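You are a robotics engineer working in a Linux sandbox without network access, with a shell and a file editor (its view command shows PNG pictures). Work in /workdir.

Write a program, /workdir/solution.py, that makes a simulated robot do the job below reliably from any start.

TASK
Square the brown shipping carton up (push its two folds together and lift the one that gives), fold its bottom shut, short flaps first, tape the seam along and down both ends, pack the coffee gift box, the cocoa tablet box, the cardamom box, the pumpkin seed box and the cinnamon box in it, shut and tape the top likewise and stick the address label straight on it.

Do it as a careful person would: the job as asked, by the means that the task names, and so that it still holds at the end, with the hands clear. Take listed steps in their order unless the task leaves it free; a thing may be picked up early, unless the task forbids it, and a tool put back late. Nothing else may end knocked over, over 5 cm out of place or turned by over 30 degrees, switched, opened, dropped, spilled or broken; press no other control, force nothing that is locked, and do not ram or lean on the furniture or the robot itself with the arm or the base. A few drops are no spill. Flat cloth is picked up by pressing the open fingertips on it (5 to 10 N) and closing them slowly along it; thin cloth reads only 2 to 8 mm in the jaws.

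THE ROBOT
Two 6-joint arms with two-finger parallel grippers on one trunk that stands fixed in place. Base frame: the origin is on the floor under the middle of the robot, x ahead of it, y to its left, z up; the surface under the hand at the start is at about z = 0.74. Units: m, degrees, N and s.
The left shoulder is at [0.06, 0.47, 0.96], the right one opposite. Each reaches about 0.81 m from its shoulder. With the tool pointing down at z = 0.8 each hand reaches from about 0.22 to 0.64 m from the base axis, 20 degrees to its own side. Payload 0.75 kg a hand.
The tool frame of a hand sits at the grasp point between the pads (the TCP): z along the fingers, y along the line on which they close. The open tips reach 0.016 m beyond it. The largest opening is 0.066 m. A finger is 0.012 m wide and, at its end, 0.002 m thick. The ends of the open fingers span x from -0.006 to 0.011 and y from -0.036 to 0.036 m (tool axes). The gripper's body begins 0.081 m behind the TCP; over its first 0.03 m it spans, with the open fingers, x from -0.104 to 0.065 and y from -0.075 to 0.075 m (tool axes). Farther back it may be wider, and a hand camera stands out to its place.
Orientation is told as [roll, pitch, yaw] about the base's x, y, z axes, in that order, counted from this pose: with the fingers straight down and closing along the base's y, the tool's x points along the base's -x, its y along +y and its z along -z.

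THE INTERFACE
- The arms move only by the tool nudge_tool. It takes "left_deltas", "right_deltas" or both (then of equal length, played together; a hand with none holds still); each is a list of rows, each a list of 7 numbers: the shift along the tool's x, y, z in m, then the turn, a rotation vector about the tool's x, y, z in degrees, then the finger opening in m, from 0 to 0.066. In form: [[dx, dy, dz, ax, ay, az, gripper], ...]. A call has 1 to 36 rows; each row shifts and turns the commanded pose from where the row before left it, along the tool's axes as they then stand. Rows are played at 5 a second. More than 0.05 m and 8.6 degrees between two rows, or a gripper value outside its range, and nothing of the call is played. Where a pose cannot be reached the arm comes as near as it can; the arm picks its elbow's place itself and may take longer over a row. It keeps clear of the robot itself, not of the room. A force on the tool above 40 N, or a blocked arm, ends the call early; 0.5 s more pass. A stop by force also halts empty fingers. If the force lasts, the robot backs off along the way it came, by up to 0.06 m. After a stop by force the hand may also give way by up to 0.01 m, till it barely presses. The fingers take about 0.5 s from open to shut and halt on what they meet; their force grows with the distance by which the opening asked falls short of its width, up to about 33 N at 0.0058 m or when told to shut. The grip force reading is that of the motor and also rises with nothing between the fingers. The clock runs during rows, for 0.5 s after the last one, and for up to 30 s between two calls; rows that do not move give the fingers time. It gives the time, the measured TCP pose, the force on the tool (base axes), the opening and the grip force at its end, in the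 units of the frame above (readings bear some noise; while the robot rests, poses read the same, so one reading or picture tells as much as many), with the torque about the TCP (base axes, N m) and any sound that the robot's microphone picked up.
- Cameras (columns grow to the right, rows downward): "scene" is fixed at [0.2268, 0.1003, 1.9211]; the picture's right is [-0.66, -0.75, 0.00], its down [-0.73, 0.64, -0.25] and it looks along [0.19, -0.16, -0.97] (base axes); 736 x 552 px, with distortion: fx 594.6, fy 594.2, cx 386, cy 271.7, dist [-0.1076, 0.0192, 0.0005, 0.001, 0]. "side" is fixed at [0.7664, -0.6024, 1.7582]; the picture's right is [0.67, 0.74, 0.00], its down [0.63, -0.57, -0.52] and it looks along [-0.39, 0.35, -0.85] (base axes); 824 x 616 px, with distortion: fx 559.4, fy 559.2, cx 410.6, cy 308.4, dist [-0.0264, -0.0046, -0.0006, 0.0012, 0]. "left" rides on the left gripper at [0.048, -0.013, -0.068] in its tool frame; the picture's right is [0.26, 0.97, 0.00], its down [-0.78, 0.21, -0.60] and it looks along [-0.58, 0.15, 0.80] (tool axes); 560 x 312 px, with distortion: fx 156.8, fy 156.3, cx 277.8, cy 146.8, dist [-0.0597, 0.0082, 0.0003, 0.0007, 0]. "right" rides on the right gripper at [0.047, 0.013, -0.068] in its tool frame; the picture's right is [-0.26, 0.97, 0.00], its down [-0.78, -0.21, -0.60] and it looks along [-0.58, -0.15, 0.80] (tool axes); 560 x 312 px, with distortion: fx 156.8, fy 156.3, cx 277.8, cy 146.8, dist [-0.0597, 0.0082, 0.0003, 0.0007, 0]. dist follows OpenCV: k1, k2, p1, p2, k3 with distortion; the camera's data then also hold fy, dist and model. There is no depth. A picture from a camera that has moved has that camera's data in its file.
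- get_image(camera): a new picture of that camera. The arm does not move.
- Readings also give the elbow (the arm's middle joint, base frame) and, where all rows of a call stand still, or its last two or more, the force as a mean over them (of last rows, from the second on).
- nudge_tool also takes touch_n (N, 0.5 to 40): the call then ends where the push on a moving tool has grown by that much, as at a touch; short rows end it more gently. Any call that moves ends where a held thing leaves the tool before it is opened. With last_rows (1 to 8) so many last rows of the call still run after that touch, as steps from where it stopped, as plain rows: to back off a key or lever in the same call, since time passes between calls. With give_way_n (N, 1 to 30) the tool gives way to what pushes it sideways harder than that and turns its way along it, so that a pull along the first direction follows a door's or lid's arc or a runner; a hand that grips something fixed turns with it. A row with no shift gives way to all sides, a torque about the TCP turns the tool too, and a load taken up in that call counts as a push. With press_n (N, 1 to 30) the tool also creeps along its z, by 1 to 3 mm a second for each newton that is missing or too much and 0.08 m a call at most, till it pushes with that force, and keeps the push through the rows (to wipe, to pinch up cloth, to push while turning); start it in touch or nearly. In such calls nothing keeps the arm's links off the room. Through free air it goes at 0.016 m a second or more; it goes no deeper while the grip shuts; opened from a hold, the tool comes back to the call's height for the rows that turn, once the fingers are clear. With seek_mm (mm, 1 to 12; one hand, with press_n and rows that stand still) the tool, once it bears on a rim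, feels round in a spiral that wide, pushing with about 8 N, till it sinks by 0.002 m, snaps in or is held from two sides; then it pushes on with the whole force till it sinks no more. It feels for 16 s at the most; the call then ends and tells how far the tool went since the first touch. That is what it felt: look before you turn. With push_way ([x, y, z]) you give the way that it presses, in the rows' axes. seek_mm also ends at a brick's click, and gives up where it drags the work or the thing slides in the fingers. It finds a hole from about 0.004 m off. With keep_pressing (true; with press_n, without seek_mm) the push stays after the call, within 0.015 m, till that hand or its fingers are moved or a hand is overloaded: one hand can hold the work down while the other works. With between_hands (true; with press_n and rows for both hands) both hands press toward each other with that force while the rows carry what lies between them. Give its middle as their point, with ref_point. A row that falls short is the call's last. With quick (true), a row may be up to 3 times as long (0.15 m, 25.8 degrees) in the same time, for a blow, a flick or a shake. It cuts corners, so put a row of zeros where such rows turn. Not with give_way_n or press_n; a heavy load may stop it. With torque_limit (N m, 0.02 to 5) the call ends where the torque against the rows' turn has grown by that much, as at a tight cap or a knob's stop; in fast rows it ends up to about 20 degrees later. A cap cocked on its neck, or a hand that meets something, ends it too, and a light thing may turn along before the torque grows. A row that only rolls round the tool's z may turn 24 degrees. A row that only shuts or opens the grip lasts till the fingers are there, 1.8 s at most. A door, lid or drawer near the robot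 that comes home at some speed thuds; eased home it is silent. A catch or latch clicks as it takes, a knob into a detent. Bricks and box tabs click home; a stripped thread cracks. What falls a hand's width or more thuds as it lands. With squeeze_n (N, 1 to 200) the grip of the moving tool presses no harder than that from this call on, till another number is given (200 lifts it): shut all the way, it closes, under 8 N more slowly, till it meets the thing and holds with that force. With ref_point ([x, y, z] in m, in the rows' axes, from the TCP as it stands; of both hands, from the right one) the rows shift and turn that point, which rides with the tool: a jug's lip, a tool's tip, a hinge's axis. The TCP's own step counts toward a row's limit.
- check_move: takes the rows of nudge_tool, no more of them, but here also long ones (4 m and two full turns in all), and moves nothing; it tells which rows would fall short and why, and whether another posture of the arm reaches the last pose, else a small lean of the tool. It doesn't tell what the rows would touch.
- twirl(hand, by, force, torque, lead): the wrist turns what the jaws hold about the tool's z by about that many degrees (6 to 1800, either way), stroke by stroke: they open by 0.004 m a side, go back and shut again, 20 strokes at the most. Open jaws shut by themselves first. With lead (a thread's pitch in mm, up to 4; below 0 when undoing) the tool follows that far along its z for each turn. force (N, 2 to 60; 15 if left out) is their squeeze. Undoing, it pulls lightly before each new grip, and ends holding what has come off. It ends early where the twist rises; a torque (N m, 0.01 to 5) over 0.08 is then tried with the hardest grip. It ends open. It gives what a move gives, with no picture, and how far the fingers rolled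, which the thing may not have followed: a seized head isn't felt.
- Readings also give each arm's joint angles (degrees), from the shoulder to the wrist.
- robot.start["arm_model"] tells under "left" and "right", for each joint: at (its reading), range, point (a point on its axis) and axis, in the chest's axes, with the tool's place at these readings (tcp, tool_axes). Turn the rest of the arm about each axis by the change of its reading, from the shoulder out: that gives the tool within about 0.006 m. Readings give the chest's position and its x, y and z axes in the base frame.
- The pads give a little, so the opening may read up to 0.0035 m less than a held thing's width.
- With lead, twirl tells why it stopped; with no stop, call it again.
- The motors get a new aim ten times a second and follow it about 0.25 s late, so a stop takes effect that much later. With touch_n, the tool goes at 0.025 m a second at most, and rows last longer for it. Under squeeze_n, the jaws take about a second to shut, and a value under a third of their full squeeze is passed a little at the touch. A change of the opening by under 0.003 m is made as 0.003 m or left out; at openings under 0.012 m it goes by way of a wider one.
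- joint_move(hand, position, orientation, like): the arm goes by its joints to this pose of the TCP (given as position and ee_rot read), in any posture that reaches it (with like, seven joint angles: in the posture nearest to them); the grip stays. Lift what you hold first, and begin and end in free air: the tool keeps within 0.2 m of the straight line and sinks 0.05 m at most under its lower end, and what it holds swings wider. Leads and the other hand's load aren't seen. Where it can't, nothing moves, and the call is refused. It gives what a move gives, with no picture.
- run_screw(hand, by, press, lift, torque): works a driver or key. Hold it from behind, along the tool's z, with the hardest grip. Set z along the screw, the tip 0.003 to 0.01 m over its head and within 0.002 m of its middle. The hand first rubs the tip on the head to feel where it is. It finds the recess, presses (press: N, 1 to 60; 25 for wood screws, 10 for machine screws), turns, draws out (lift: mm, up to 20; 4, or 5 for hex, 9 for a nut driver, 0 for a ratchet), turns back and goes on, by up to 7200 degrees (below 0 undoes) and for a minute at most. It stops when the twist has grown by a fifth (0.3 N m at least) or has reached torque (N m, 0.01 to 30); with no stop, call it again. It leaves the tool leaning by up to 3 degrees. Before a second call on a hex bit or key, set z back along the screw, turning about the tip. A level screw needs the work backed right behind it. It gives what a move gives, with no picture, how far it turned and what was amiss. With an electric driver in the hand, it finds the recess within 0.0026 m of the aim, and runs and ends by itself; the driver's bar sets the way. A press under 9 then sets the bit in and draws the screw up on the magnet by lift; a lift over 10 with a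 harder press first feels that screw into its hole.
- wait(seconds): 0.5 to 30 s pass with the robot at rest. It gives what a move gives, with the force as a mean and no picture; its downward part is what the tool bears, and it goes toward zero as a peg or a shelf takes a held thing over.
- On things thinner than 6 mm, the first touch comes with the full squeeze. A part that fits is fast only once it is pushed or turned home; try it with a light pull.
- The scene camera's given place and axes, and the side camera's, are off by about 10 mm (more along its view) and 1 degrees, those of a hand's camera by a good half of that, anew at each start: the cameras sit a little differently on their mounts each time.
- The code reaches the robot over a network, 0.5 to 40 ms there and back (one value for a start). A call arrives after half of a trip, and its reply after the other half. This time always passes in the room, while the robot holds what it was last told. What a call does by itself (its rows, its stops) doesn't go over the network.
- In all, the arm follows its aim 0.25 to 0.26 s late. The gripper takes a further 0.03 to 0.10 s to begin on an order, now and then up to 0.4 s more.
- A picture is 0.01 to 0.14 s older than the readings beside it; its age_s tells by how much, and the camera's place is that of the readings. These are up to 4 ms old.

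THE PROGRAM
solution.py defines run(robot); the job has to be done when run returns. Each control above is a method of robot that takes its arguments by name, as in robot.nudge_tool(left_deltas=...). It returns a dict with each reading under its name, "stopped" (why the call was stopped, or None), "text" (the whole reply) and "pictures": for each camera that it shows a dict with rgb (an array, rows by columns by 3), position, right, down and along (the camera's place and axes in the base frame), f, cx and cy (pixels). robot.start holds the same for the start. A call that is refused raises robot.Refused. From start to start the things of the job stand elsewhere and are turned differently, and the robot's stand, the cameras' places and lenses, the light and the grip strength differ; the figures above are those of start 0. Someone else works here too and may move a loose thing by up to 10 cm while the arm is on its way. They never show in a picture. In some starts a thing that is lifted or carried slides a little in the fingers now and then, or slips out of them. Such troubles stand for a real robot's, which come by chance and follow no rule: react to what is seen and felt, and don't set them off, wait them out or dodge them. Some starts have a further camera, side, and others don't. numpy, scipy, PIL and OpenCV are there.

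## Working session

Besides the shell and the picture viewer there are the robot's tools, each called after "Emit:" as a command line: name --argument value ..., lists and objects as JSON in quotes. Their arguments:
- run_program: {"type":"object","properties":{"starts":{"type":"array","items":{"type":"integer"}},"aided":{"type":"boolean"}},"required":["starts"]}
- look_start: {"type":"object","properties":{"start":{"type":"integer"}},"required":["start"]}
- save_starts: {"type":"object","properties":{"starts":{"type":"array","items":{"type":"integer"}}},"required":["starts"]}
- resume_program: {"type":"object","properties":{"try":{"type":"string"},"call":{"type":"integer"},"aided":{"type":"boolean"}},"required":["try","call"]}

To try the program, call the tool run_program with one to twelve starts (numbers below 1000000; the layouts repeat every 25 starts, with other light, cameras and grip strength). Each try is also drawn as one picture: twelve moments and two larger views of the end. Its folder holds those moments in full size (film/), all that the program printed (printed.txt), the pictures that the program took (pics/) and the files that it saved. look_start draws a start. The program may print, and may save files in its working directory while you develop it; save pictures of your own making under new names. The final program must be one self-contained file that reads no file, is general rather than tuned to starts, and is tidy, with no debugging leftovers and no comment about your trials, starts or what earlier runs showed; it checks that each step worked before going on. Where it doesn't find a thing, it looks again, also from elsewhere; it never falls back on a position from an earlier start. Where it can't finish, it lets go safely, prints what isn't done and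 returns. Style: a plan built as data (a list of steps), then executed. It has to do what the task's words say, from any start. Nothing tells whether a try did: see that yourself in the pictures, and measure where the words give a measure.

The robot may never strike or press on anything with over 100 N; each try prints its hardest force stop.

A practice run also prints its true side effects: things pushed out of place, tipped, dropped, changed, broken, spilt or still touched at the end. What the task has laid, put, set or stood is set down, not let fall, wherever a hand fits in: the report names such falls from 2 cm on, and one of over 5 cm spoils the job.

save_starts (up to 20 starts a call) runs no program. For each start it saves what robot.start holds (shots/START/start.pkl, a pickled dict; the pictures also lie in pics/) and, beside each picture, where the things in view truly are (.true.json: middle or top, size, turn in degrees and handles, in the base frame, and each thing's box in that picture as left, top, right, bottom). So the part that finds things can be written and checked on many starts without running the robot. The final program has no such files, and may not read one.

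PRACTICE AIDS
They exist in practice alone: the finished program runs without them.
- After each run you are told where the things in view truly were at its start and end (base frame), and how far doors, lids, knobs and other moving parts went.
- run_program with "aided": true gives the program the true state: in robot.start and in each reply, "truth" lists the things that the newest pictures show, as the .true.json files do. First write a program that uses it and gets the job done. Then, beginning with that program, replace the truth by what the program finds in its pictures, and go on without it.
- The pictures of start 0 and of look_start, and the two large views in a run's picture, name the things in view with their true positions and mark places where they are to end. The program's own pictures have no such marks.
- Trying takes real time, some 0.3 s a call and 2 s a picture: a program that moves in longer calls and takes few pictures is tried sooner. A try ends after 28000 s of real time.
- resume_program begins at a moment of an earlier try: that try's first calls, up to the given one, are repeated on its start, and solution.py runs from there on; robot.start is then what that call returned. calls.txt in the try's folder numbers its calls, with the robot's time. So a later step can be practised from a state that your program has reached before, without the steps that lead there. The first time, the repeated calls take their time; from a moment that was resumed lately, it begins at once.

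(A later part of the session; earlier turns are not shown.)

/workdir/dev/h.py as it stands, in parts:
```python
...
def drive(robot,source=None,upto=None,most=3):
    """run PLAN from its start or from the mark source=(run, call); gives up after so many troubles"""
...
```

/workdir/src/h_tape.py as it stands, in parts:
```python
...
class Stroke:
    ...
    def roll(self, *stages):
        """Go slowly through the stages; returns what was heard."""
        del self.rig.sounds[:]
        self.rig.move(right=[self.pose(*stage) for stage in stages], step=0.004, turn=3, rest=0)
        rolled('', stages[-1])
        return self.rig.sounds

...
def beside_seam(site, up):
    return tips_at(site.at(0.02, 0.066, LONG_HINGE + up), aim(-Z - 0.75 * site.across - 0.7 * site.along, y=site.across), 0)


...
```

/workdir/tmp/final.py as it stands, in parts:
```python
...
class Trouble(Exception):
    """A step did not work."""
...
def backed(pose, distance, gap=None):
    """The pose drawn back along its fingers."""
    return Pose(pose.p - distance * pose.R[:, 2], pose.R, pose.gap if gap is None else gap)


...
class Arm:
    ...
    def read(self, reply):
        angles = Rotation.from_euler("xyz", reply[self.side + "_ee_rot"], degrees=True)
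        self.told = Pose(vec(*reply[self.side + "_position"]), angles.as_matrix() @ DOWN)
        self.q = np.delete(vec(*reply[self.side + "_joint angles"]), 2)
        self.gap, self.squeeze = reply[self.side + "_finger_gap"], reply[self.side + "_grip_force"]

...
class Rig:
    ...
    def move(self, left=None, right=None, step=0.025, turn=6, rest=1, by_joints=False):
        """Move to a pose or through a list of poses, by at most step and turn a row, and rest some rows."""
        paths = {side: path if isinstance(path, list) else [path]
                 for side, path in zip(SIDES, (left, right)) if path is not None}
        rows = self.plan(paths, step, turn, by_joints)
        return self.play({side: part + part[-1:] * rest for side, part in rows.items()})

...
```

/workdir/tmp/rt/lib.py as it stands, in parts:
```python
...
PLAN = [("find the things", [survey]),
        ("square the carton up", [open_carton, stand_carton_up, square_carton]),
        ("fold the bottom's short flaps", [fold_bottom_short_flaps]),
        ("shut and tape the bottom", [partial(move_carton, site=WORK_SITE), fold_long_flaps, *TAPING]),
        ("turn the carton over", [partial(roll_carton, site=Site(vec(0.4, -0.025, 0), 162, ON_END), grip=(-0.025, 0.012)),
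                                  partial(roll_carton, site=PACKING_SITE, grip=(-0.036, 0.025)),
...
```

```bash
cd /workdir && ls runs | tail -5 && wc -l src/*.py && cat src/h_tape.py
```

```text
130_start4019
130_start4020
130_start4021
130_start4022
130_start4023
   155 src/a_geometry.py
   340 src/b_motion.py
   287 src/c_sight.py
   201 src/d_things.py
   158 src/e_job.py
   173 src/f_square.py
   124 src/g_fold.py
   246 src/h_tape.py
   177 src/i_pack.py
    98 src/j_label.py
   104 src/k_fallen.py
   106 src/z_plan.py
  2169 total


# --------------------------------------------------------------------------- the tape gun

GRIP = Pose(vec(0.045, 0, 0), DOWN @ rot_z(180))  # the tool on the gun's handle
ROLLER, ROLLER_RADIUS = vec(0.2293, -0.031, 0), 0.0173
OVER_FLAPS = 1.06  # at this height the roller passes over standing flaps
STIFFNESS = 500  # of the arm that holds the gun, in N/m
END, TOP = vec(LENGTH / 2, LONG_HINGE) + SHEET / 2 + ROLLER_RADIUS  # where the roller's axis runs
TWIST = vec(0.001, 0, 0, 0, 0, 2.5)  # a small shift and turn of the gun in the fingers
DRAWN_OUT = vec(0.004, 0, 0, 0, 0, 0)  # of them by the pull of the tape
HANGING_HIGH, HANGING_LOW = Posture((20, 0, 65, 0, 25, 0), 0), Posture((20, 0, 118, 0, -28, 0), 0)


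def on_gun(arm, gun):
    """The pose in which to take the lying gun, as near to its direction as the wrist rolls."""
    point = gun.centre + GRIP.p[0] * heading(gun.yaw) + (GUN_LEVEL - 0.002) * Z
    poses = (Pose(point, rot_z(gun.yaw - turn) @ GRIP.R, 0.055) for turn in range(360))
    return next(pose for pose in poses if -167 < arm.joints_for(arm.eased(pose))[5] < 0)


def rolling_up(arm, grasp):
    """Poses that stand the gun up on its roller, since held level it would twist out of the fingers."""
    yaw, foot, poses, pitch = yaw_of(grasp.R[:, 0]), vec(0.193, -0.036, -0.029), [], 0
    for roll, least in ((0, 12), (6, 24), (16, 34), (30, 42), (45, 48), (60, 52), (75, 56), (90, 60)):
        for pitch in range(max(pitch, least), 90):
            axes = rot_z(yaw) @ rot_y(pitch) @ rot_x(roll)
            drawn = foot[0] * (1 - cos(pitch)) + (grasp.p[0] - 0.4) * ramp(roll, 0, 30)
            pose = Pose(grasp.p + (rot_z(yaw) - axes) @ foot - drawn * heading(yaw), axes @ GRIP.R, 0)
            if -171 < arm.joints_for(pose, vec(0, 0, 0, 45, 90, -170))[5] < 0:
                break
        poses.append(pose)
    return poses


def with_roller_at(point, yaw, pitch, slip=(0,) * 6):
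    """The tool's pose with the roller at the point and the handle rising from it toward yaw."""
    axes = rot_z(yaw + 180) @ rot_x(90) @ rot_z(-pitch)
    return Pose(point - axes @ (ROLLER - GRIP.p + slip[:3]), axes @ rotation(slip[3:]).T @ GRIP.R, 0)


def roller_of(tool):
    return tool.p + tool.R @ GRIP.R.T @ (ROLLER - GRIP.p)


def holds_gun(arm):
    return 0.017 < arm.gap < 0.028


def take_gun(job):
    rig, arm = job.rig, job.rig.right
    job.hover_over("tape gun", arm, partial(on_gun, arm), 0.07)
    grasp = on_gun(arm, job.loose["tape gun"])
    rig.move(right=backed(grasp, 0.033), step=0.012)
    rig.move(right=grasp, step=0.008)
    rig.settle("right")
    rig.grip(right=0)
    inhand('shut')
    require(holds_gun(arm), "the gun's handle is not between the fingers")
    rising = rolling_up(arm, grasp)
    rig.move(right=rising, step=0.012, turn=4)
    job.taken, job.gun_place = Taken(arm, "tape gun", grasp), job.gun_place or grasp
    inhand('rolled')
    rig.move(right=shifted(rising[-1], 0.07 * Z))
    rig.settle("right")
    inhand('up')
    require(holds_gun(arm), "the tape gun has slipped from the fingers")
    rig.move(right=with_roller_at(vec(0.48, -0.4, 1), 165, 75), step=0.02, turn=5)
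    rig.move(right=HANGING_HIGH, step=0.02, turn=5, by_joints=True)
    inhand('high')
    rig.leap(arm, HANGING_LOW)
    rig.settle("right")
    inhand('low')
    require(holds_gun(arm), "the tape gun has slipped from the fingers")


def held_gun(tool, *slip):
    axes = tool.R @ GRIP.R.T @ rotation(slip[3:])
    return placed(GUN_TAPE, tool.p + axes @ (slip[:3] - GRIP.p), axes)


class Stroke:
    """Leads the roller over the carton. A stage is a place along and up, the gun's pitch, a push along the seam and a weight."""

    def __init__(self, job):
        self.job, self.rig, self.arm = job, job.rig, job.rig.right
        self.slip = vec(-0.005, 0, 0, 0, 3, 0)  # how the gun is shifted and turned in the fingers
        self.high = 0  # how far the arm runs above its goal

    def look(self):
        """Measure the slip from above and from the left hand."""
        gun = Shape(partial(held_gun, self.arm.pose), ("tape", "not tape"), self.slip, (0.004, 0.003, 0.004, 1, 5, 2))
        views = self.job.glance(), self.job.eyes.look("left")
        require(views[0], "the carton is not where it was")
        sightings = fit([(view, gun) for view in views], [gun], (24, 12, 5, 3))
        inhand('measured %s %s' % (mm((rotation(gun.value[3:]) @ (gun.value[:3] - GRIP.p + ROLLER)) @ GRIP.R), ['%.2f' % match([s]) for s in sightings]))
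        require(match(sightings) > 0.2, "the tape gun does not hang as it should")
        self.slip = gun.value

    def pose(self, along, up, pitch, push=0, weight=0):
        force, loose = vec(push, -weight), vec(-sin(pitch + 9), cos(pitch + 9))  # the handle gives this way in the fingers
        bend, site = force @ loose / 280, self.job.site
        along, up = vec(along, up - self.high) + force / STIFFNESS + bend * loose
        aside = 0.0004 * abs(push) - 0.0008 * max(weight, 0) + 0.001 + 0.003 * ramp(along, 0.1, 0.14)  # the arm gives sideways too
        return with_roller_at(site.at(along, aside, up), site.yaw, pitch - np.degrees(bend / 0.187), self.slip)

    def fly(self, *stages):
        self.rig.move(right=[self.pose(*stage) for stage in stages], step=0.012)

    def roll(self, *stages):
        """Go slowly through the stages; returns what was heard."""
        del self.rig.sounds[:]
        self.rig.move(right=[self.pose(*stage) for stage in stages], step=0.004, turn=3, rest=0)
        rolled('', stages[-1])
        return self.rig.sounds

    def lay(self, stage):
        """Roll along the top, and bear down harder till tape is heard to come off; returns whether it is."""
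        for _ in range(4):
            heard = self.roll(stage)
            if self.arm.lag[2] > 0.024:  # the gun has slid out of the fingers a little
                self.slip = self.slip + 2 * DRAWN_OUT
            if "rip" in heard:
                return True
            self.high += 0.004
        return False

    def twist(self, weak, firm):
        """Allow for so many twists of the gun in a weak grip and in a firm one."""
        self.slip = self.slip + TWIST * np.interp(self.arm.squeeze, (18, 33), (weak, firm))

    def bear(self, stage, force):
        """Roll along a wall; returns whether tape is heard to come off.

        The gun twists away in the fingers, so the hand turns after it till then, or till the arm feels the force."""
        way = np.sign(stage[3])
        for _ in range(6):
            if "rip" in self.roll(stage) or -way * self.arm.lag @ self.job.site.along > force / STIFFNESS or abs(self.slip[5]) > 33:
                break
            self.twist(way, way)
        return "rip" in self.rig.sounds


def tape_far_end(job):
    """Roll the tape up the far end and over the edge."""
    stroke = job.stroke = Stroke(job)
    stroke.fly((-0.18, 0.1, 85))
    job.rig.settle("right")
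    stroke.look()
    stroke.fly((-END - 0.035, 0.015, 85), (-END - 0.008, 0.02, 85))
    hanging, caught = stroke.slip, []
    stroke.twist(3.5, 0)
    for up, pitch in ((0.02, 84), (0.038, 83), (0.056, 82)):
        stroke.high = stroke.arm.lag[2]
        caught.append(stroke.bear((-END, up, pitch, 10), 5.5))
    require(any(caught), "the tape has not caught on the carton")
    stroke.slip = hanging
    stuck = "rip" in stroke.roll((-END, 0.058, 82, 1), (-END + 0.003, TOP + 0.015, 83), (-0.116, TOP + 0.02, 83))
    stroke.slip = hanging + DRAWN_OUT
    stroke.look()
    stroke.high = 0
    (stroke.roll if stuck else stroke.lay)((-0.116, TOP, 80, 0, 6))
    require(stroke.lay((-0.09, TOP, 76, 0.5, 5)), "the tape has not caught on the flaps")


def beside_seam(site, up):
    return tips_at(site.at(0.02, 0.066, LONG_HINGE + up), aim(-Z - 0.75 * site.across - 0.7 * site.along, y=site.across), 0)


def tape_seam(job):
    """Make way with the left hand, and roll the tape along the seam."""
    rig, site, stroke = job.rig, job.site, job.stroke
    rig.move(left=shifted(rig.left.goal, 0.065 * Z), step=0.008)
    rig.move(left=[on_seam(site, 0.04, 0.03, 0.066, 0, 32, 20), beside_seam(site, 0.04)])
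    rig.move(left=beside_seam(site, -0.019), step=0.008)
    for along, pitch in zip(np.linspace(-0.06, 0.095, 6), np.linspace(69, 34, 6)):
        require(stroke.lay((along, TOP, pitch, 1.5, 4)), "the tape does not stick along the seam")
    job.glance()


def tape_near_end(job):
    """Roll the tape over the edge and down the near end, and cut it."""
    stroke = job.stroke
    stroke.roll((0.12, TOP, 33, 2.5, 3), (END, TOP, 32, 3), (END + 0.006, TOP - 0.01, 30, 2))
    stroke.high = stroke.arm.lag[2]
    stroke.roll((END, 0.038, 30, -5.5, 1))
    stroke.twist(-6, -2.5)
    for up in (0.038, 0.022, 0.006):
        stroke.bear((END, up, 30, -5.5, 1), 4.3)
    cut = any("snap" in stroke.roll((END + out, up, pitch, -3, -1))  # the blade cuts only a taut tape
              for out, up, pitch in ((0, 0.018, 38), (0, 0.015, 46), (0, 0.012, 52), (0, 0.009, 58), (0.01, 0.004, 62),
                                     (0.025, 0, 66), (0.04, -0.004, 66), (0.055, -0.008, 66)))
    stroke.fly((END + 0.045, 0.012, 60), (END + 0.045, 0.11, 60))
    job.rig.move(left=backed(beside_seam(job.site, 0.02), 0.08))
    require(cut or "snap" in job.rig.sounds, "the tape has not been cut")


def put_gun_back(job):
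    """Lay the gun down where it was taken; if it slips out on the way, it is left to be retrieved."""
    rig, arm, site = job.rig, job.rig.right, job.site
    rig.swing(left=PARKED)
    if arm.q[4] < 0 and roller_of(arm.pose)[2] < OVER_FLAPS - 0.03:
        rig.move(right=with_roller_at(flat(site.at(-0.03, -0.12, 0)) + OVER_FLAPS * Z, site.yaw, 80), step=0.02, turn=5)
        rig.move(right=HANGING_LOW, step=0.02, turn=5, by_joints=True)
    if arm.q[4] < 45:
        rig.leap(arm, HANGING_HIGH)
    laid = shifted(job.gun_place, 0.002 * Z - 0.012 * job.gun_place.R[:, 0], 0)  # taping draws the gun out of the fingers
    rising = rolling_up(arm, laid)
    rig.move(right=[with_roller_at(vec(0.48, -0.4, 1), 165, 75), shifted(rising[-1], 0.07 * Z)], step=0.02, turn=5)
    rig.settle("right")
    inhand('over')
    if holds_gun(arm):
        rig.move(right=rising[::-1] + [laid], step=0.012, turn=4)
        inhand('laid')
        job.gun_place = None if holds_gun(arm) else job.gun_place
        rig.grip(right=0.055)
        rig.move(right=backed(arm.goal, 0.12), step=0.015)
    job.taken = None
    arm.trim[:] = 0
    rig.swing(right=PARKED)


def taped(view, site, places):
    """Whether the seam's line differs in colour from the card beside it, at each of those places (along, up)."""
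    lanes = np.array([[site.at(along, across, up) for across in (-0.016, -0.005, 0.005, 0.016, -0.055, 0.055)] for along, up in places])
    colours = view.sample(view.colours, view.project(lanes.reshape(-1, 3)).reshape(len(lanes), -1, 2))
    contrast = np.linalg.norm(colours[:, :4].mean(1) - colours[:, 4:].mean(1), axis=1)
    log('   orange', contrast.round(2))
    keep(view)
    return contrast > 0.065


def check_tape(job):
    """Look at either half of the tape from a hand, and at the seam from above too, since tape may shine."""
    above, site = job.glance(), job.site
    require(above, "the carton is not where it was")
    job.rig.swing(*(Pose(site.at(way * 0.22, way * 0.13, 0.09), rot_z(site.yaw + 52 + way * 90) @ DOWN, OPEN) for way in (1, -1)))
    views = [job.eyes.look(side) for side in SIDES]
    job.rig.swing(PARKED, PARKED)
    for view, way in zip(views, (1, -1)):
        carton = Carton(site, SHUT, 0, 0)
        fit([(view, carton)], [carton], (6, 3))
        seam = [(way * along, LONG_HINGE) for along in np.arange(0.01, 0.12, 0.02)]
        tail = [(way * (LENGTH + SHEET) / 2, up) for up in (0.038, 0.028, 0.017, 0.004)]
        require(all(taped(above, site, seam) | taped(view, carton.site, seam)), "the seam is not taped all along")
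        require(all(taped(view, carton.site, tail)), "the tape does not run down both ends")
```

```bash
cd /workdir && cat src/z_plan.py && cat tools/res.sh && cat tools/full.sh && grep MARK runs/130_start4022/log.txt | tail -12
```

```text
# --------------------------------------------------------------------------- after a mishap

def withdraw(job, arm):
    """Lift a hand clear of the carton; one that carries nothing is opened and drawn back first."""
    if job.taken and job.taken.arm is arm:
        lowest = roller_of(arm.pose)[2] - 0.04 if job.taken.name == "tape gun" else arm.tips[2]
    else:
        job.rig.grip(**{arm.side: min(arm.gap + 0.025, OPEN)})
        job.rig.move_one(arm, backed(arm.goal, 0.025), step=0.008)
        lowest = arm.tips[2]
    job.rig.move_one(arm, shifted(arm.goal, max(1.02 - lowest, 0) * Z), step=0.012)


def put_back(job):
    """Lay down what a hand still holds where it was taken."""
    if not job.taken:
        return
    arm, name, pose = job.taken
    if name == "tape gun" and holds_gun(arm):
        put_gun_back(job)
    elif name == "address label" or arm.gap > 0.01:
        job.rig.swing_one(arm, shifted(pose, 0.12 * Z, 0))
        job.rig.move_one(arm, pose._replace(gap=0), step=0.008)
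        job.rig.move_one(arm, [pose, backed(pose, 0.06), shifted(backed(pose, 0.06), 0.1 * Z)], step=0.008)
    job.taken = None
    arm.trim[:] = 0


def park(job):
    job.rig.swing(*(None if job.taken and job.taken.arm is arm else PARKED for arm in job.rig.arms.values()))


def let_go(job):
    """Get both hands empty and out of the way, as far as that can be done."""
    rig = job.rig
    moves = [partial(withdraw, job, arm) for arm in rig.arms.values() if norm(arm.goal_q - PARKED.q) > 1]
    for move in moves + [partial(put_back, job), partial(park, job)]:
        try:
            move()
        except (Trouble, rig.robot.Refused) as trouble:
            print("While letting go:", trouble)


def review(job):
    """Find out afresh where the carton is and how its flaps stand."""
    require(not job.taken, "a hand is not empty")
    site = job.site
    if site.level == LYING:
        shapes = [Carton(site._replace(opening=angle), wall_doubt=6) for angle in (2, 12, 24)] + [Carton(FIRST_SITE, wall_doubt=12)]
    else:
        shapes = [Carton(site, flaps, 8, 8) for flaps in (UP, (10, 10, 40, 40), (10, 10, 90, 90), SHUT)]
    job.inspect(*shapes, far=0.18, turn=44)
    job.rig.swing(PARKED, PARKED)


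# --------------------------------------------------------------------------- the plan

ATTEMPTS = 4
PACKING_SITE = Site(vec(0.4, 0, 0), 157, ON_BOTTOM)
SLOTS = {"coffee gift box": Slot(-0.056, -0.038, 0, 22, (25, -17)),
         "cocoa tablet box": Slot(0.056, -0.038, 0, 22, (0,)),
         "cardamom box": Slot(0.045, 0.036, 0, 20, (6,)),
         "pumpkin seed box": Slot(-0.052, 0.036, 0, 20, (24, -20)),
         "cinnamon box": Slot(-0.052, 0.03, 0.032, 16, (21, -20))}
TAPING = [take_gun, tape_far_end, tape_seam, tape_near_end, put_gun_back, check_tape]

# Each stage begins and ends with empty hands. After a mishap it begins anew, and steps that are done pass by themselves.
PLAN = [("find the things", [survey]),
        ("square the carton up", [make_room, open_carton, stand_carton_up, square_carton]),
        ("fold the bottom's short flaps", [fold_bottom_short_flaps]),
        ("shut and tape the bottom", [retrieve_gun, partial(move_carton, site=WORK_SITE), fold_long_flaps, *TAPING]),
        ("turn the carton over", [retrieve_gun, partial(roll_carton, site=Site(vec(0.4, -0.025, 0), 162, ON_END), grip=(-0.025, 0.012)),
                                  partial(roll_carton, site=PACKING_SITE, grip=(-0.036, 0.025)),
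                                  partial(move_carton, site=PACKING_SITE)]),
        *((f"pack the {name}", [partial(pack_box, name=name, slot=slot)]) for name, slot in SLOTS.items()),
        ("shut and tape the top", [retrieve_gun, partial(move_carton, site=WORK_SITE._replace(level=ON_BOTTOM)),
                                   partial(fold_top_short_flaps, along=0.06), partial(fold_long_flaps, along=0.06), *TAPING]),
        ("stick the label on", [take_label, stick_label]),
        ("rub the label on", [rub_label]),
        ("have the tape gun lie in its place", [retrieve_gun])]


def carry_out(job, steps):
    """Go through the steps of a stage, anew after each mishap; returns whether they have all worked."""
    for attempt in range(ATTEMPTS):
        try:
            if attempt and survey not in steps:
                review(job)
            for step in steps:
                step(job)
            return True
        except Exception as trouble:
            print("Trouble:", trouble)
            let_go(job)
    return False


def run(robot):
    job = Job(robot)
    for index, (_, steps) in enumerate(PLAN):
        if not carry_out(job, steps):
            print("Not done:", "; ".join(name for name, _ in PLAN[index:]))
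            return
    print("The carton is packed, taped and labelled.")
#!/bin/bash
# res.sh run call upto [most]
printf "exec(open('/workdir/dev/h.py').read())\ndef run(robot): drive(robot,('$1',$2),'$3',${4:-1})\n" > /workdir/solution.py
#!/bin/bash
printf "exec(open('/workdir/dev/h.py').read())\ndef run(robot): drive(robot,most=${1:-3})\n" > /workdir/solution.py
MARK 397 move_carton
MARK 409 fold_top_short_flaps
MARK 424 fold_long_flaps
MARK 436 take_gun
MARK 455 tape_far_end
MARK 468 tape_seam
MARK 478 tape_near_end
MARK 493 let_go
MARK 499 review
MARK 499 let_go
MARK 502 review
MARK 502 let_go
```

```bash
cd /workdir && cat dev/h.py && tail -30 runs/130_start4022/log.txt
```

```text
"""development harness: builds src into one module, logs, records replies, checkpoints the job"""
import sys,glob,pickle,os,copy,types,time,json,traceback
_src=''.join(open(f).read() for f in sorted(glob.glob('/workdir/src/*.py')))
_path='/workdir/tmp/lib_%d.py'%os.getpid() if os.getcwd()=='/workdir' else os.path.abspath('lib.py')
if os.getcwd()!='/workdir': open(_path,'w').write(_src)
else:
    import linecache; linecache.cache[_path]=(len(_src),None,_src.splitlines(True),_path)
lib=types.ModuleType('lib'); sys.modules['lib']=lib; exec(compile(_src,_path,'exec'),lib.__dict__)
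from lib import *
sys.path.insert(0,'/workdir/dev')
from truth import carton_truth,gun_truth
np.set_printoptions(precision=4,suppress=True,linewidth=200)
D=types.SimpleNamespace(n=0,truth={},gauge=(np.eye(3),np.zeros(3)),mute=False,job=None,record=True,out=None,step='',dry=False)
def log(*a):
    if D.out: print(*a,file=D.out); return
    with open('log.txt','a') as f: print(*a,file=f)
lib.log=log; lib.DRY=False
def mm(v): return (np.asarray(v)*1000).round(0).astype(int)
lib.mm=mm
def loadall(f):
    o=[]; f=open(f,'rb')
    try:
        while 1: o.append(pickle.load(f))
    except EOFError: return o
def pack(r):
    r=dict(r); r['pictures']={k:{**p,'rgb':cv2.imencode('.png',p['rgb'])[1]} for k,p in r.get('pictures',{}).items()}; return r
def unpack(r):
    r=dict(r); r['pictures']={k:{**p,'rgb':cv2.imdecode(p['rgb'],1)} for k,p in r.get('pictures',{}).items()}; return r
def take(r):
    if 'truth' in r:
        T={t['name'].replace('brown shipping ',''):t for t in r['truth']}; has=any('flap' in k or 'wall' in k for k in T)
        D.truth={**{k:v for k,v in D.truth.items() if not(has and 'carton' in k)},**{k:v for k,v in T.items() if has or 'carton' not in k}}; D.stale=not has
_call=Rig.call
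def call(s,name,**kw):
    D.n+=1; k=len(s.sounds)
    try: r=_call(s,name,**kw)
    except s.robot.Refused as e:
        log('REFUSED',D.n,name,str(e)[:100])
        if D.record: pickle.dump((D.n,name,None),open('replies.pkl','ab'))
        raise
    take(r)
    if 'left_position' in r: D.F=[vec(*r[k+'_contact_force']).round().astype(int) for k in SIDES]
    if D.record: pickle.dump((D.n,name,pack(r)),open('replies.pkl','ab'))
    if r.get('stopped'): log('STOP',D.n,r['stopped'][:90])
    if [x for x in s.sounds[k:] if not(D.mute and x=='rip')]: log('SND',D.n,*s.sounds[k:])
    if 'out of reach' in r['text']: log('REACH',D.n)
    return r
Rig.call=call
Rig.__getstate__=lambda s:{k:v for k,v in s.__dict__.items() if k!='robot'}
def mark(name,step=None):
    if D.record: pickle.dump((D.n,name,step,pickle.dumps((D.job,D.gauge,D.truth))),open('marks.pkl','ab'))
    log('MARK',D.n,name)
lib.mark=mark
def restore(robot,run,call):
    n,name,step,blob=[m for m in loadall('/workdir/runs/%s/marks.pkl'%run) if m[0]==call][-1]
    D.job,D.gauge,D.truth=pickle.loads(blob); D.n=n; D.job.rig.robot=robot
    if type(robot).__name__=='Mock': robot.dry(D.job)
    return step
def setgauge():
    C=carton_truth(D.truth); c=D.job.carton
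    if C: R=rot_z(c.yaw-yaw_of(C['R'][:,0])); D.gauge=R,c.centre-R@flat(C['t'])
def mine(p): return D.gauge[0]@vec(*p)+D.gauge[1]
def ct():
    C=carton_truth(D.truth)
    if C: C.update(R=D.gauge[0]@C['R'],t=mine(C['t']),c=mine(C['c']))
    return C
def angles(tag=''):
    if D.dry: return
    C=ct()
    if not C: return log(tag,D.n,'no truth')
    R=C['R']; up=abs(R[2,0])>.7
    log(tag,D.n,'STALE'*getattr(D,'stale',0),'th=%.0f'%C['th'],'c' if up else 'o',mm(C['c' if up else 't']),'yaw=%.1f'%yaw_of(R[:,1 if up else 0]),'tilt=%.0f'%np.degrees(np.arccos(abs(R[2,0 if up else 2]))),'roll=%.0f'%np.degrees(np.arccos(-R[2,0])),*['%s=%.0f'%(k,v) for k,v in sorted(C['fl'].items(),key=lambda kv:kv[0][::-1]) if abs(v)>3],'lag',*[mm(a.lag) for a in D.job.rig.arms.values()])
lib.angles=angles
def forces(tag=''): log(tag,D.n,*[x for a,F in zip(D.job.rig.arms.values(),D.F) for x in('|',mm(a.tips),'lag',mm(a.lag),'F',F)])
lib.forces=forces
def snap(cam,tag=''):
    r=D.job.rig.call('get_image',camera=cam); cv2.imwrite('im%03d_%s_%s.png'%(D.n,tag,cam),r['pictures'][cam]['rgb'][:,:,::-1])
lib.snap=snap
def stepname(step):
    f=getattr(step,'func',step); k=getattr(step,'keywords',{})
    return f.__name__+('_'+k['name'][:4] if 'name' in k else '')
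def logged(step,key,skip=None):
    def go(job,*a):
        if skip and skip(key): return
        name=stepname(step); mark(name,key); t0=time.process_time()
        try: step(job,*a)
        except Trouble as e: log('TROUBLE',D.n,name,e); angles('at'); D.troubles+=1; raise
        except Exception: log('CRASH',D.n,traceback.format_exc()[-700:]); D.troubles+=99; raise
        if name=='survey': setgauge(); calib(job)
        angles('done %.0fs'%(time.process_time()-t0))
        if name==D.upto: mark('end',key and (key[0],key[1]+1)); raise Halt()
    return go
class Halt(BaseException): pass
def drive(robot,source=None,upto=None,most=3):
    """run PLAN from its start or from the mark source=(run, call); gives up after so many troubles"""
    D.upto=upto; D.troubles=0; first=[(0,0)]
    if source: first[0]=restore(robot,*source); job=D.job
    else: job=D.job=Job(robot); take(robot.start); D.record and pickle.dump((0,'start',pack(robot.start)),open('replies.pkl','ab'))
    lib.PLAN=[(n,[logged(st,(i,j),lambda key:key<first[0]) for j,st in enumerate(steps)]) for i,(n,steps) in enumerate(PLAN)]
    lib.survey=lib.PLAN[0][1][0]; rv=logged(review,None); lg=logged(let_go,None)
    def again(job): first[0]=(0,0) if not source else (first[0][0],0); rv(job)
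    def leave(job):
        lg(job)
        if D.troubles>=most: raise Halt()
    lib.review=again; lib.let_go=leave; lib.print=lambda *a:(print(*a),log('PRINT',*a))
    try: log('PRINT','The carton is done' if all(carry_out(job,steps) for _,steps in lib.PLAN) else 'Not done')
    except Halt: pass
class Replay:
    """gives back the recorded replies of a run"""
    class Refused(Exception): pass
    def __init__(s,run,call=0):
        s.R={n:(name,r) for n,name,r in loadall('/workdir/runs/%s/replies.pkl'%run)}; s.start=unpack(s.R[0][1]) if 0 in s.R else None; s.n=call; D.record=False; D.out=sys.stdout; D.n=call
    def __getattr__(s,name):
        def f(**kw):
            s.n+=1
            while s.R[s.n][0]!=name: s.n+=1
            if s.R[s.n][1] is None: raise s.Refused()
            return unpack(s.R[s.n][1])
        return f
def montage(ims,cols,name='m',scale=1):
    h=max(i.shape[0] for i in ims); w=max(i.shape[1] for i in ims); ims=list(ims)+[np.zeros((1,1,3),np.uint8)]*(-len(ims)%cols)
    P=[cv2.copyMakeBorder(np.uint8(i),0,h-i.shape[0],0,w-i.shape[1],0) for i in ims]
    M=np.vstack([np.hstack(P[i:i+cols]) for i in range(0,len(P),cols)])
    cv2.imwrite('/workdir/tmp/%s.png'%name,cv2.resize(M,None,fx=scale,fy=scale,interpolation=cv2.INTER_AREA)[:,:,::-1])
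def draw(V,S,k=1):
    im=cv2.resize(np.uint8(V.rgb),None,fx=k,fy=k,interpolation=cv2.INTER_CUBIC); V.place()
    for sh in S:
        e=Sighting(V,sh,3)
        if not len(e.found): continue
        ok=np.zeros(len(e.found),bool); ok[e.found]=np.abs(e.misses())<1.2
        for p,o in zip(V.project(e.points()),ok): cv2.circle(im,tuple(((p+.5)*k).astype(int)),int(k>1),(0,255,0) if o else (255,0,255),-1)
    return im
lib.draw=draw
def calib(job):
    o=[]
    for n,sh in job.loose.items():
        t=D.truth.get(n) or D.truth.get('red '+n)
        if t:
            p=mine(t['handles'][0] if 'gun' in n else t['centre']); o.append('%s %s %.1f'%(n[:4],mm(sh.value[:2]-p[:2]),wrap(sh.yaw-t['yaw']-(0 if 'gun' in n else 90)-yaw_of(D.gauge[0][:,0]),180)))
    log('  gauge',mm(mine((.45,0,0))-vec(.45,0,0))[:2],'%.2f'%yaw_of(D.gauge[0][:,0]),'edge %.3f'%job.near_edge,*o)
    for a in job.rig.arms.values(): log('  ',a.side,a.offsets.value.round(1),mm(a.seat.value[:3]),a.seat.value[3:5].round(1),mm(a.mount.value[:3]))
def report(job,shape,views,sightings):
    C=ct(); v=shape.value; e=''
    if C:
        up=abs(C['R'][2,0])>.7; e='err %s yaw %.1f th %.1f'%(mm(v[:2]-C['c' if up else 't'][:2]),wrap(v[2]-yaw_of(C['R'][:,1 if up else 0]),180),v[3]-C['th'])
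    log('  seen',D.n,mm(v[:2]),v[2:].round(0).astype(int),e,'match',*['%.2f'%match([s]) for s in sightings])
    if D.record: cv2.imwrite('fit%03d.jpg'%D.n,np.vstack([cv2.resize(draw(views[0],[shape]),(560,420))]+[draw(V,[shape]) for V in views[1:]])[:,:,::-1])
lib.report=report
def seen(job,name,view):
    sh=job.loose[name]; t=D.truth.get(name) or D.truth.get('red '+name); e=''
    if t: p=mine(t['handles'][0] if 'gun' in name else t['centre']); e='err %s %.1f'%(mm(sh.value[:2]-p[:2]),wrap(sh.yaw-t['yaw']-(0 if 'gun' in name else 90)-yaw_of(D.gauge[0][:,0]),180))
    log('  over',D.n,name[:4],mm(sh.value[:2]),'%.0f'%sh.yaw,e)
    if D.record: cv2.imwrite('fit%03d.jpg'%D.n,draw(view,[sh],2)[:,:,::-1])
lib.seen=seen
def confirmed(job,name,view,merit):
    if merit<.7 or view.arm: log('  confirm',D.n,name[:4],'hand' if view.arm else 'scene','%.2f'%merit)
lib.confirmed=confirmed
def keep(view):
    if D.record: cv2.imwrite('tape%03d.jpg'%D.n,np.uint8(view.rgb)[:,:,::-1])
lib.keep=keep
def truegun():
    """roller and axes of the gun in the right hand"""
    t=gun_truth(D.truth)
    if not t or D.dry: return None,None
    d=D.gauge[0]@t['d']; z=-D.job.rig.right.pose.R[:,2]; z=unit(z-d*(d@z)); G=np.c_[d,np.cross(z,d),z]@rot_z(-10.2)
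    return mine(t['h'])+G@ROLLER,G
def inhand(tag=''):
    r,G=truegun(); a=D.job.rig.right; P=a.pose
    if r is not None: log(tag,D.n,'roller in hand',mm((r-P.p)@P.R),'turn',rotvec(P.R.T@G@DOWN@rot_z(180)).round(1),'gap',a.gap,'lag',mm(a.lag),a.q.round(0).astype(int))
lib.inhand=inhand
def rolled(tag,want):
    r,G=truegun(); C=ct(); a=D.job.rig.right; site=D.job.site
    if r is None or not C: return
    t=heading(yaw_of(C['R'][:,1])); t=t*np.sign(t@site.along); M=np.array([t,np.cross(t,Z),Z]); x=-G[:,0]
    log(tag,D.n,'want',mm(want[:2]),want[2],'true',mm(M@(r-C['c'])),'al %.0f'%np.degrees(np.arctan2(x[2],x@t)),'ax',np.degrees(M@G[:,2])[[0,2]].round().astype(int),'lag',mm(M@a.lag),'slid',mm(M@(C['c']-site.centre))[:2],'%.1f'%wrap(yaw_of(t)-site.yaw),'fl',*['%.0f'%v for k,v in sorted(C['fl'].items()) if k[0] in 'fb' and v>20],'rips',D.job.rig.sounds.count('rip'))
lib.rolled=rolled; D.mute=True
def boxlog(name,arm,tag):
    if D.dry: return
    t=D.truth.get(name); C=ct(); site=D.job.site; M=np.array([site.along,site.across,Z]); o=[]
    if t:
        c=mine(t['centre']); P=arm.pose
        o=['hand',mm((c-P.p)@P.R),'tilt',t.get('tilt')]+(['at',mm(M@(c-site.centre-FLOOR*Z)),'yaw %.0f'%wrap(t['yaw']-90+yaw_of(D.gauge[0][:,0])-site.yaw,180)] if tag!='lifted' else [])
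    if C and tag not in('lifted','over'): o+=['slid',mm(M@(C['c']-site.centre))[:2],*['%s=%.0f'%(k,v) for k,v in C['fl'].items() if k[1]=='t' and abs(v)>3]]
    log('  ',name[:4],tag,D.n,*o,'lag',mm(M@arm.lag),'gap',arm.gap)
lib.boxlog=boxlog
def labellog(tag):
    if D.dry: return
    t=D.truth.get('address label'); f=D.truth.get('label feeder'); a=D.job.rig.left; site=D.job.site; M=np.array([site.along,site.across,Z])
    if t: c=mine(t['centre']); log('  label',tag,D.n,'hand',mm((c-a.tips)@a.pose.R),'site',mm(M@(c-site.at(0,0,LONG_HINGE))),'yaw',t['yaw'],'tilt',t['tilt'],'z',t['foot_top_z'],'size',t['size'],'feeder',f and (mm(f['centre'][:2]),f['yaw']),'gap',a.gap,'lag',mm(a.lag),mm(D.job.rig.right.lag))
    else: log('  label',tag,'unseen')
lib.labellog=labellog
exec(open('/workdir/dev/clash.py').read())
def views_at(run,call,count=3):
    """job and the last pictures up to that call, offline"""
    run=os.path.basename(glob.glob('/workdir/runs/%s*'%run)[0]); D.record=False; D.out=sys.stdout
    n0=max(m[0] for m in loadall('/workdir/runs/%s/marks.pkl'%run) if m[0]<call); restore(None,run,n0); job=D.job
    RR=[x for x in loadall('/workdir/runs/%s/replies.pkl'%run) if n0<x[0]<=call and x[2]]; want=[n for n,k,r in RR if k=='get_image'][-count:]; V=[]
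    for n,k,r in RR:
        take(r)
        if 'left_position' in r:
            for a in job.rig.arms.values(): a.read(r)
        if n in want: (cam,p),=unpack(r)['pictures'].items(); V.append(job.eyes.view(cam,p))
    return job,V
def trueshape():
    C=ct(); up=C['R'][2,0]; e='b' if up<0 else 't'; yaw=yaw_of(C['R'][:,1]*(1 if up<0 else -1)); o='fbrl' if up<0 else 'fblr'
    return Site(flat(C['c']),yaw,ON_FLAPS if up<0 else ON_BOTTOM,C['th'] if up<0 else 180-C['th']),[C['fl'].get(w+e,0) for w in o]
def wedgelog():
    if D.dry: return
    C=ct(); site=D.job.site; a=D.job.rig.right
    if not C: return
    t=heading(yaw_of(C['R'][:,1])); t=t*np.sign(t@site.along); M=np.array([t,np.cross(t,Z),Z])
    log('   right tips',mm(M@(a.tips-C['c'])-SHORT_HINGE*Z),'lag',mm(M@a.lag),'slid',mm(M@(C['c']-site.centre))[:2],'%.1f'%wrap(yaw_of(t)-site.yaw))
lib.wedgelog=wedgelog

def guntruth():
    t=D.truth.get('red tape gun')
    if not t: return 'unseen'
    g=gun_truth(D.truth); return 'h %s yaw %.0f pitch %.0f tilt %s'%(mm(mine(g['h'])),yaw_of(g['d']),np.degrees(np.arcsin(g['d'][2])),t['tilt'])
def gunlog(tag):
    if D.dry: return
    a=D.job.rig.right; t=D.truth.get('red tape gun')
    log('   gun',tag,D.n,guntruth(),'handle in hand',t and mm((mine(t['handles'][0])-a.pose.p)@a.pose.R),'gap',a.gap,'lag',mm(a.lag),'q5 %.0f'%a.q[5])
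lib.gunlog=gunlog
def fallenlog(job,name,views,shapes,merits):
    sh=shapes[np.argmax(merits)]; t=D.truth.get(name)
    log('  fallen',D.n,np.round(np.reshape(merits,(2,-1)).max(0),2),mm(sh.value[:2]),'%.0f'%sh.yaw,sh.value[3:],'| true',guntruth() if 'gun' in name else t and (mm(mine(t['centre'])),t['yaw'],t['tilt']))
    if D.record: cv2.imwrite('fit%03d.jpg'%D.n,draw(views[-1],[sh])[:,:,::-1])
lib.fallenlog=fallenlog
 484 want [139  18] 38 true [139  -3  48] al 31 ax [1 1] lag [17 -1  6] slid [-5  2] 0.6 fl 90 90 90 rips 0
 485 want [139  15] 46 true [138  -3  51] al 38 ax [2 1] lag [19  0 13] slid [-5  2] 0.6 fl 90 90 90 rips 0
 486 want [139  12] 52 true [136  -6  52] al 44 ax [3 1] lag [20  0 19] slid [-5  2] 0.6 fl 90 90 90 rips 0
 487 want [139   9] 58 true [137  -5  53] al 51 ax [3 1] lag [21  1 25] slid [-5  2] 0.7 fl 90 90 90 rips 0
 488 want [149   4] 62 true [137  -4  54] al 53 ax [4 2] lag [17  2 30] slid [-5  2] 0.7 fl 90 90 90 rips 0
 489 want [164   0] 66 true [137  -3  54] al 53 ax [4 1] lag [12  3 31] slid [-5  2] 0.7 fl 90 90 90 rips 0
 490 want [179  -4] 66 true [137  -4  54] al 50 ax [5 2] lag [ 6  3 30] slid [-5  2] 0.7 fl 90 90 90 rips 0
 491 want [194  -8] 66 true [139  -4  52] al 46 ax [4 1] lag [ 6  3 25] slid [-5  2] 0.7 fl 90 90 90 rips 0
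TROUBLE 493 tape_near_end the tape has not been cut
at 493  th=92 c [425 -51 792] yaw=-17.2 tilt=0 roll=180 bb=90 rb=90 bt=90 ft=90 lt=90 rt=90 lag [ 3  4 -6] [ 0  0 -8]
PRINT Trouble: the tape has not been cut
MARK 493 let_go
SND 497 snap
PRINT While letting go: a wrist cannot follow its way
done 0s 499  th=92 c [425 -51 792] yaw=-17.2 tilt=0 roll=180 rt=90 lag [3 3 0] [ 0  2 -7]
MARK 499 review
TROUBLE 499 review a hand is not empty
at 499  th=92 c [425 -51 792] yaw=-17.2 tilt=0 roll=180 rt=90 lag [3 3 0] [ 0  2 -7]
PRINT Trouble: a hand is not empty
MARK 499 let_go
PRINT While letting go: a wrist cannot follow its way
done 0s 502  th=92 c [425 -51 792] yaw=-17.2 tilt=0 roll=180 rt=90 lag [2 3 0] [ 1  2 -7]
MARK 502 review
TROUBLE 502 review a hand is not empty
at 502  th=92 c [425 -51 792] yaw=-17.2 tilt=0 roll=180 rt=90 lag [2 3 0] [ 1  2 -7]
PRINT Trouble: a hand is not empty
MARK 502 let_go
over 512 roller in hand [183  31   6] turn [-0.3 -1.7 -0.1] gap 0.0218 lag [-1  1  1] [  -5   15  124   98   88 -158]
laid 514 roller in hand [191  27   0] turn [ 0.1  0.3 -1. ] gap 0.0218 lag [0 0 2] [  24   45   75    4   60 -147]
done 1s 518 STALE th=92 c [425 -51 792] yaw=-17.3 tilt=0 roll=180 bb=90 fb=90 lb=90 bt=90 ft=90 lt=90 rt=90 lag [0 3 0] [1 0 1]
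```

```bash
cd /workdir && cat > solution.py <<'EOF'
exec(open('/workdir/dev/h.py').read())
once=[1]
_near=tape_near_end
def tape_near_end(job):
    if once and once.pop():
        stroke = job.stroke
        stroke.roll((0.12, TOP, 33, 2.5, 3), (END, TOP, 32, 3), (END + 0.006, TOP - 0.01, 30, 2))
        stroke.fly((END + 0.045, 0.06, 60), (END + 0.045, 0.11, 60))
        job.rig.move(left=backed(beside_seam(job.site, 0.02), 0.08))
        raise Trouble('forced')
    _near(job)
for n,steps in PLAN:
    for i,s in enumerate(steps):
        if s is _near: steps[i]=tape_near_end
def run(robot): drive(robot,('130_start4022',478),None,3)
EOF
```

```text
(no output)
```

Emit:
resume_program --try "130_start4022" --call 478 --aided true

```text
start 4022: the program ran to its end; ended at 1207 s after 18 calls; force stops 0; side effects: enc gun is still touched; coffee gift box was let fall 2 cm into its place; picture: runs/131_start4022/film.png
truly, at the start (base frame, m): brown shipping carton middle [0.483, 0.14, 0.742], turned -93.0 degrees; coffee gift box middle [0.415, 0.305, 0.76], turned -90.0 degrees; brown shipping carton inside top [0.439, 0.142, 0.828], turned -93.0 degrees; cocoa tablet box middle [0.412, 0.396, 0.758], turned 133.0 degrees; cardamom box middle [0.419, 0.507, 0.755], turned -29.0 degrees; pumpkin seed box middle [0.523, -0.485, 0.756], turned -141.0 degrees; cinnamon box middle [0.602, -0.386, 0.754], turned -100.0 degrees; address label middle [0.568, 0.369, 0.815], turned -81.0 degrees; label feeder middle [0.594, 0.373, 0.777], turned -81.0 degrees; brown shipping carton left wall middle [0.485, 0.175, 0.749], turned to 2.0 degrees (shut 90.0, open 0.0); brown shipping carton left bottom flap middle [0.395, 0.179, 0.749],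 turned to 0.0 degrees (shut 90.0, open 0.0); brown shipping carton left top flap middle [0.575, 0.171, 0.749], turned to 0.0 degrees (shut 90.0, open 0.0); brown shipping carton front bottom flap middle [0.39, 0.145, 0.742], turned to 0.0 degrees (shut 90.0, open 0.0); brown shipping carton front top flap middle [0.577, 0.136, 0.742], turned to 0.0 degrees (shut 90.0, open 0.0)
truly, at the end (base frame, m): brown shipping carton middle [0.388, -0.135, 0.792], turned 162.0 degrees; coffee gift box middle [0.462, -0.126, 0.767], turned 76.0 degrees; brown shipping carton inside top [0.416, -0.053, 0.748], turned 162.0 degrees; cocoa tablet box middle [0.349, -0.083, 0.765], turned 73.0 degrees; cardamom box middle [0.385, -0.002, 0.762], turned -106.0 degrees; pumpkin seed box middle [0.483, -0.036, 0.763], turned -108.0 degrees; address label middle [0.568, 0.369, 0.815], turned -81.0 degrees; red tape gun middle [0.351, -0.109, 1.252], turned -33.0 degrees
truly, parts that move: brown shipping carton left wall turns from 90 (shut) to 0 (open) degrees: 2 at the start, 2 to 135 on the way, 92 at the end; brown shipping carton left bottom flap turns from 90 (shut) to 0 (open) degrees: 0 at the start, -0.6 to 172 on the way, 89.7 at the end; brown shipping carton left top flap turns from 90 (shut) to 0 (open) degrees: 0 at the start, -1.4 to 104.5 on the way, 90 at the end; brown shipping carton front bottom flap turns from 90 (shut) to 0 (open) degrees: 0 at the start, -1.2 to 90.3 on the way, 90 at the end; brown shipping carton front top flap turns from 90 (shut) to 0 (open) degrees: 0 at the start, -7.4 to 90.3 on the way, 90.3 at the end; brown shipping carton back top flap turns from 90 (shut) to 0 (open) degrees: 0 at the start, -1.3 to 90.3 on the way, 90.3 at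 the end; brown shipping carton back bottom flap turns from 90 (shut) to 0 (open) degrees: 0 at the start, -5.9 to 90.3 on the way, 90 at the end; brown shipping carton back wall turns from 90 (shut) to 0 (open) degrees: 178 at the start, 45 to 178 on the way, 88 at the end
Trouble: forced
While letting go: the right arm has not come to its posture
Trouble: a hand is not empty
While letting go: the right arm has not come to its posture
Trouble: a hand is not empty
While letting go: the right arm has not come to its posture
```

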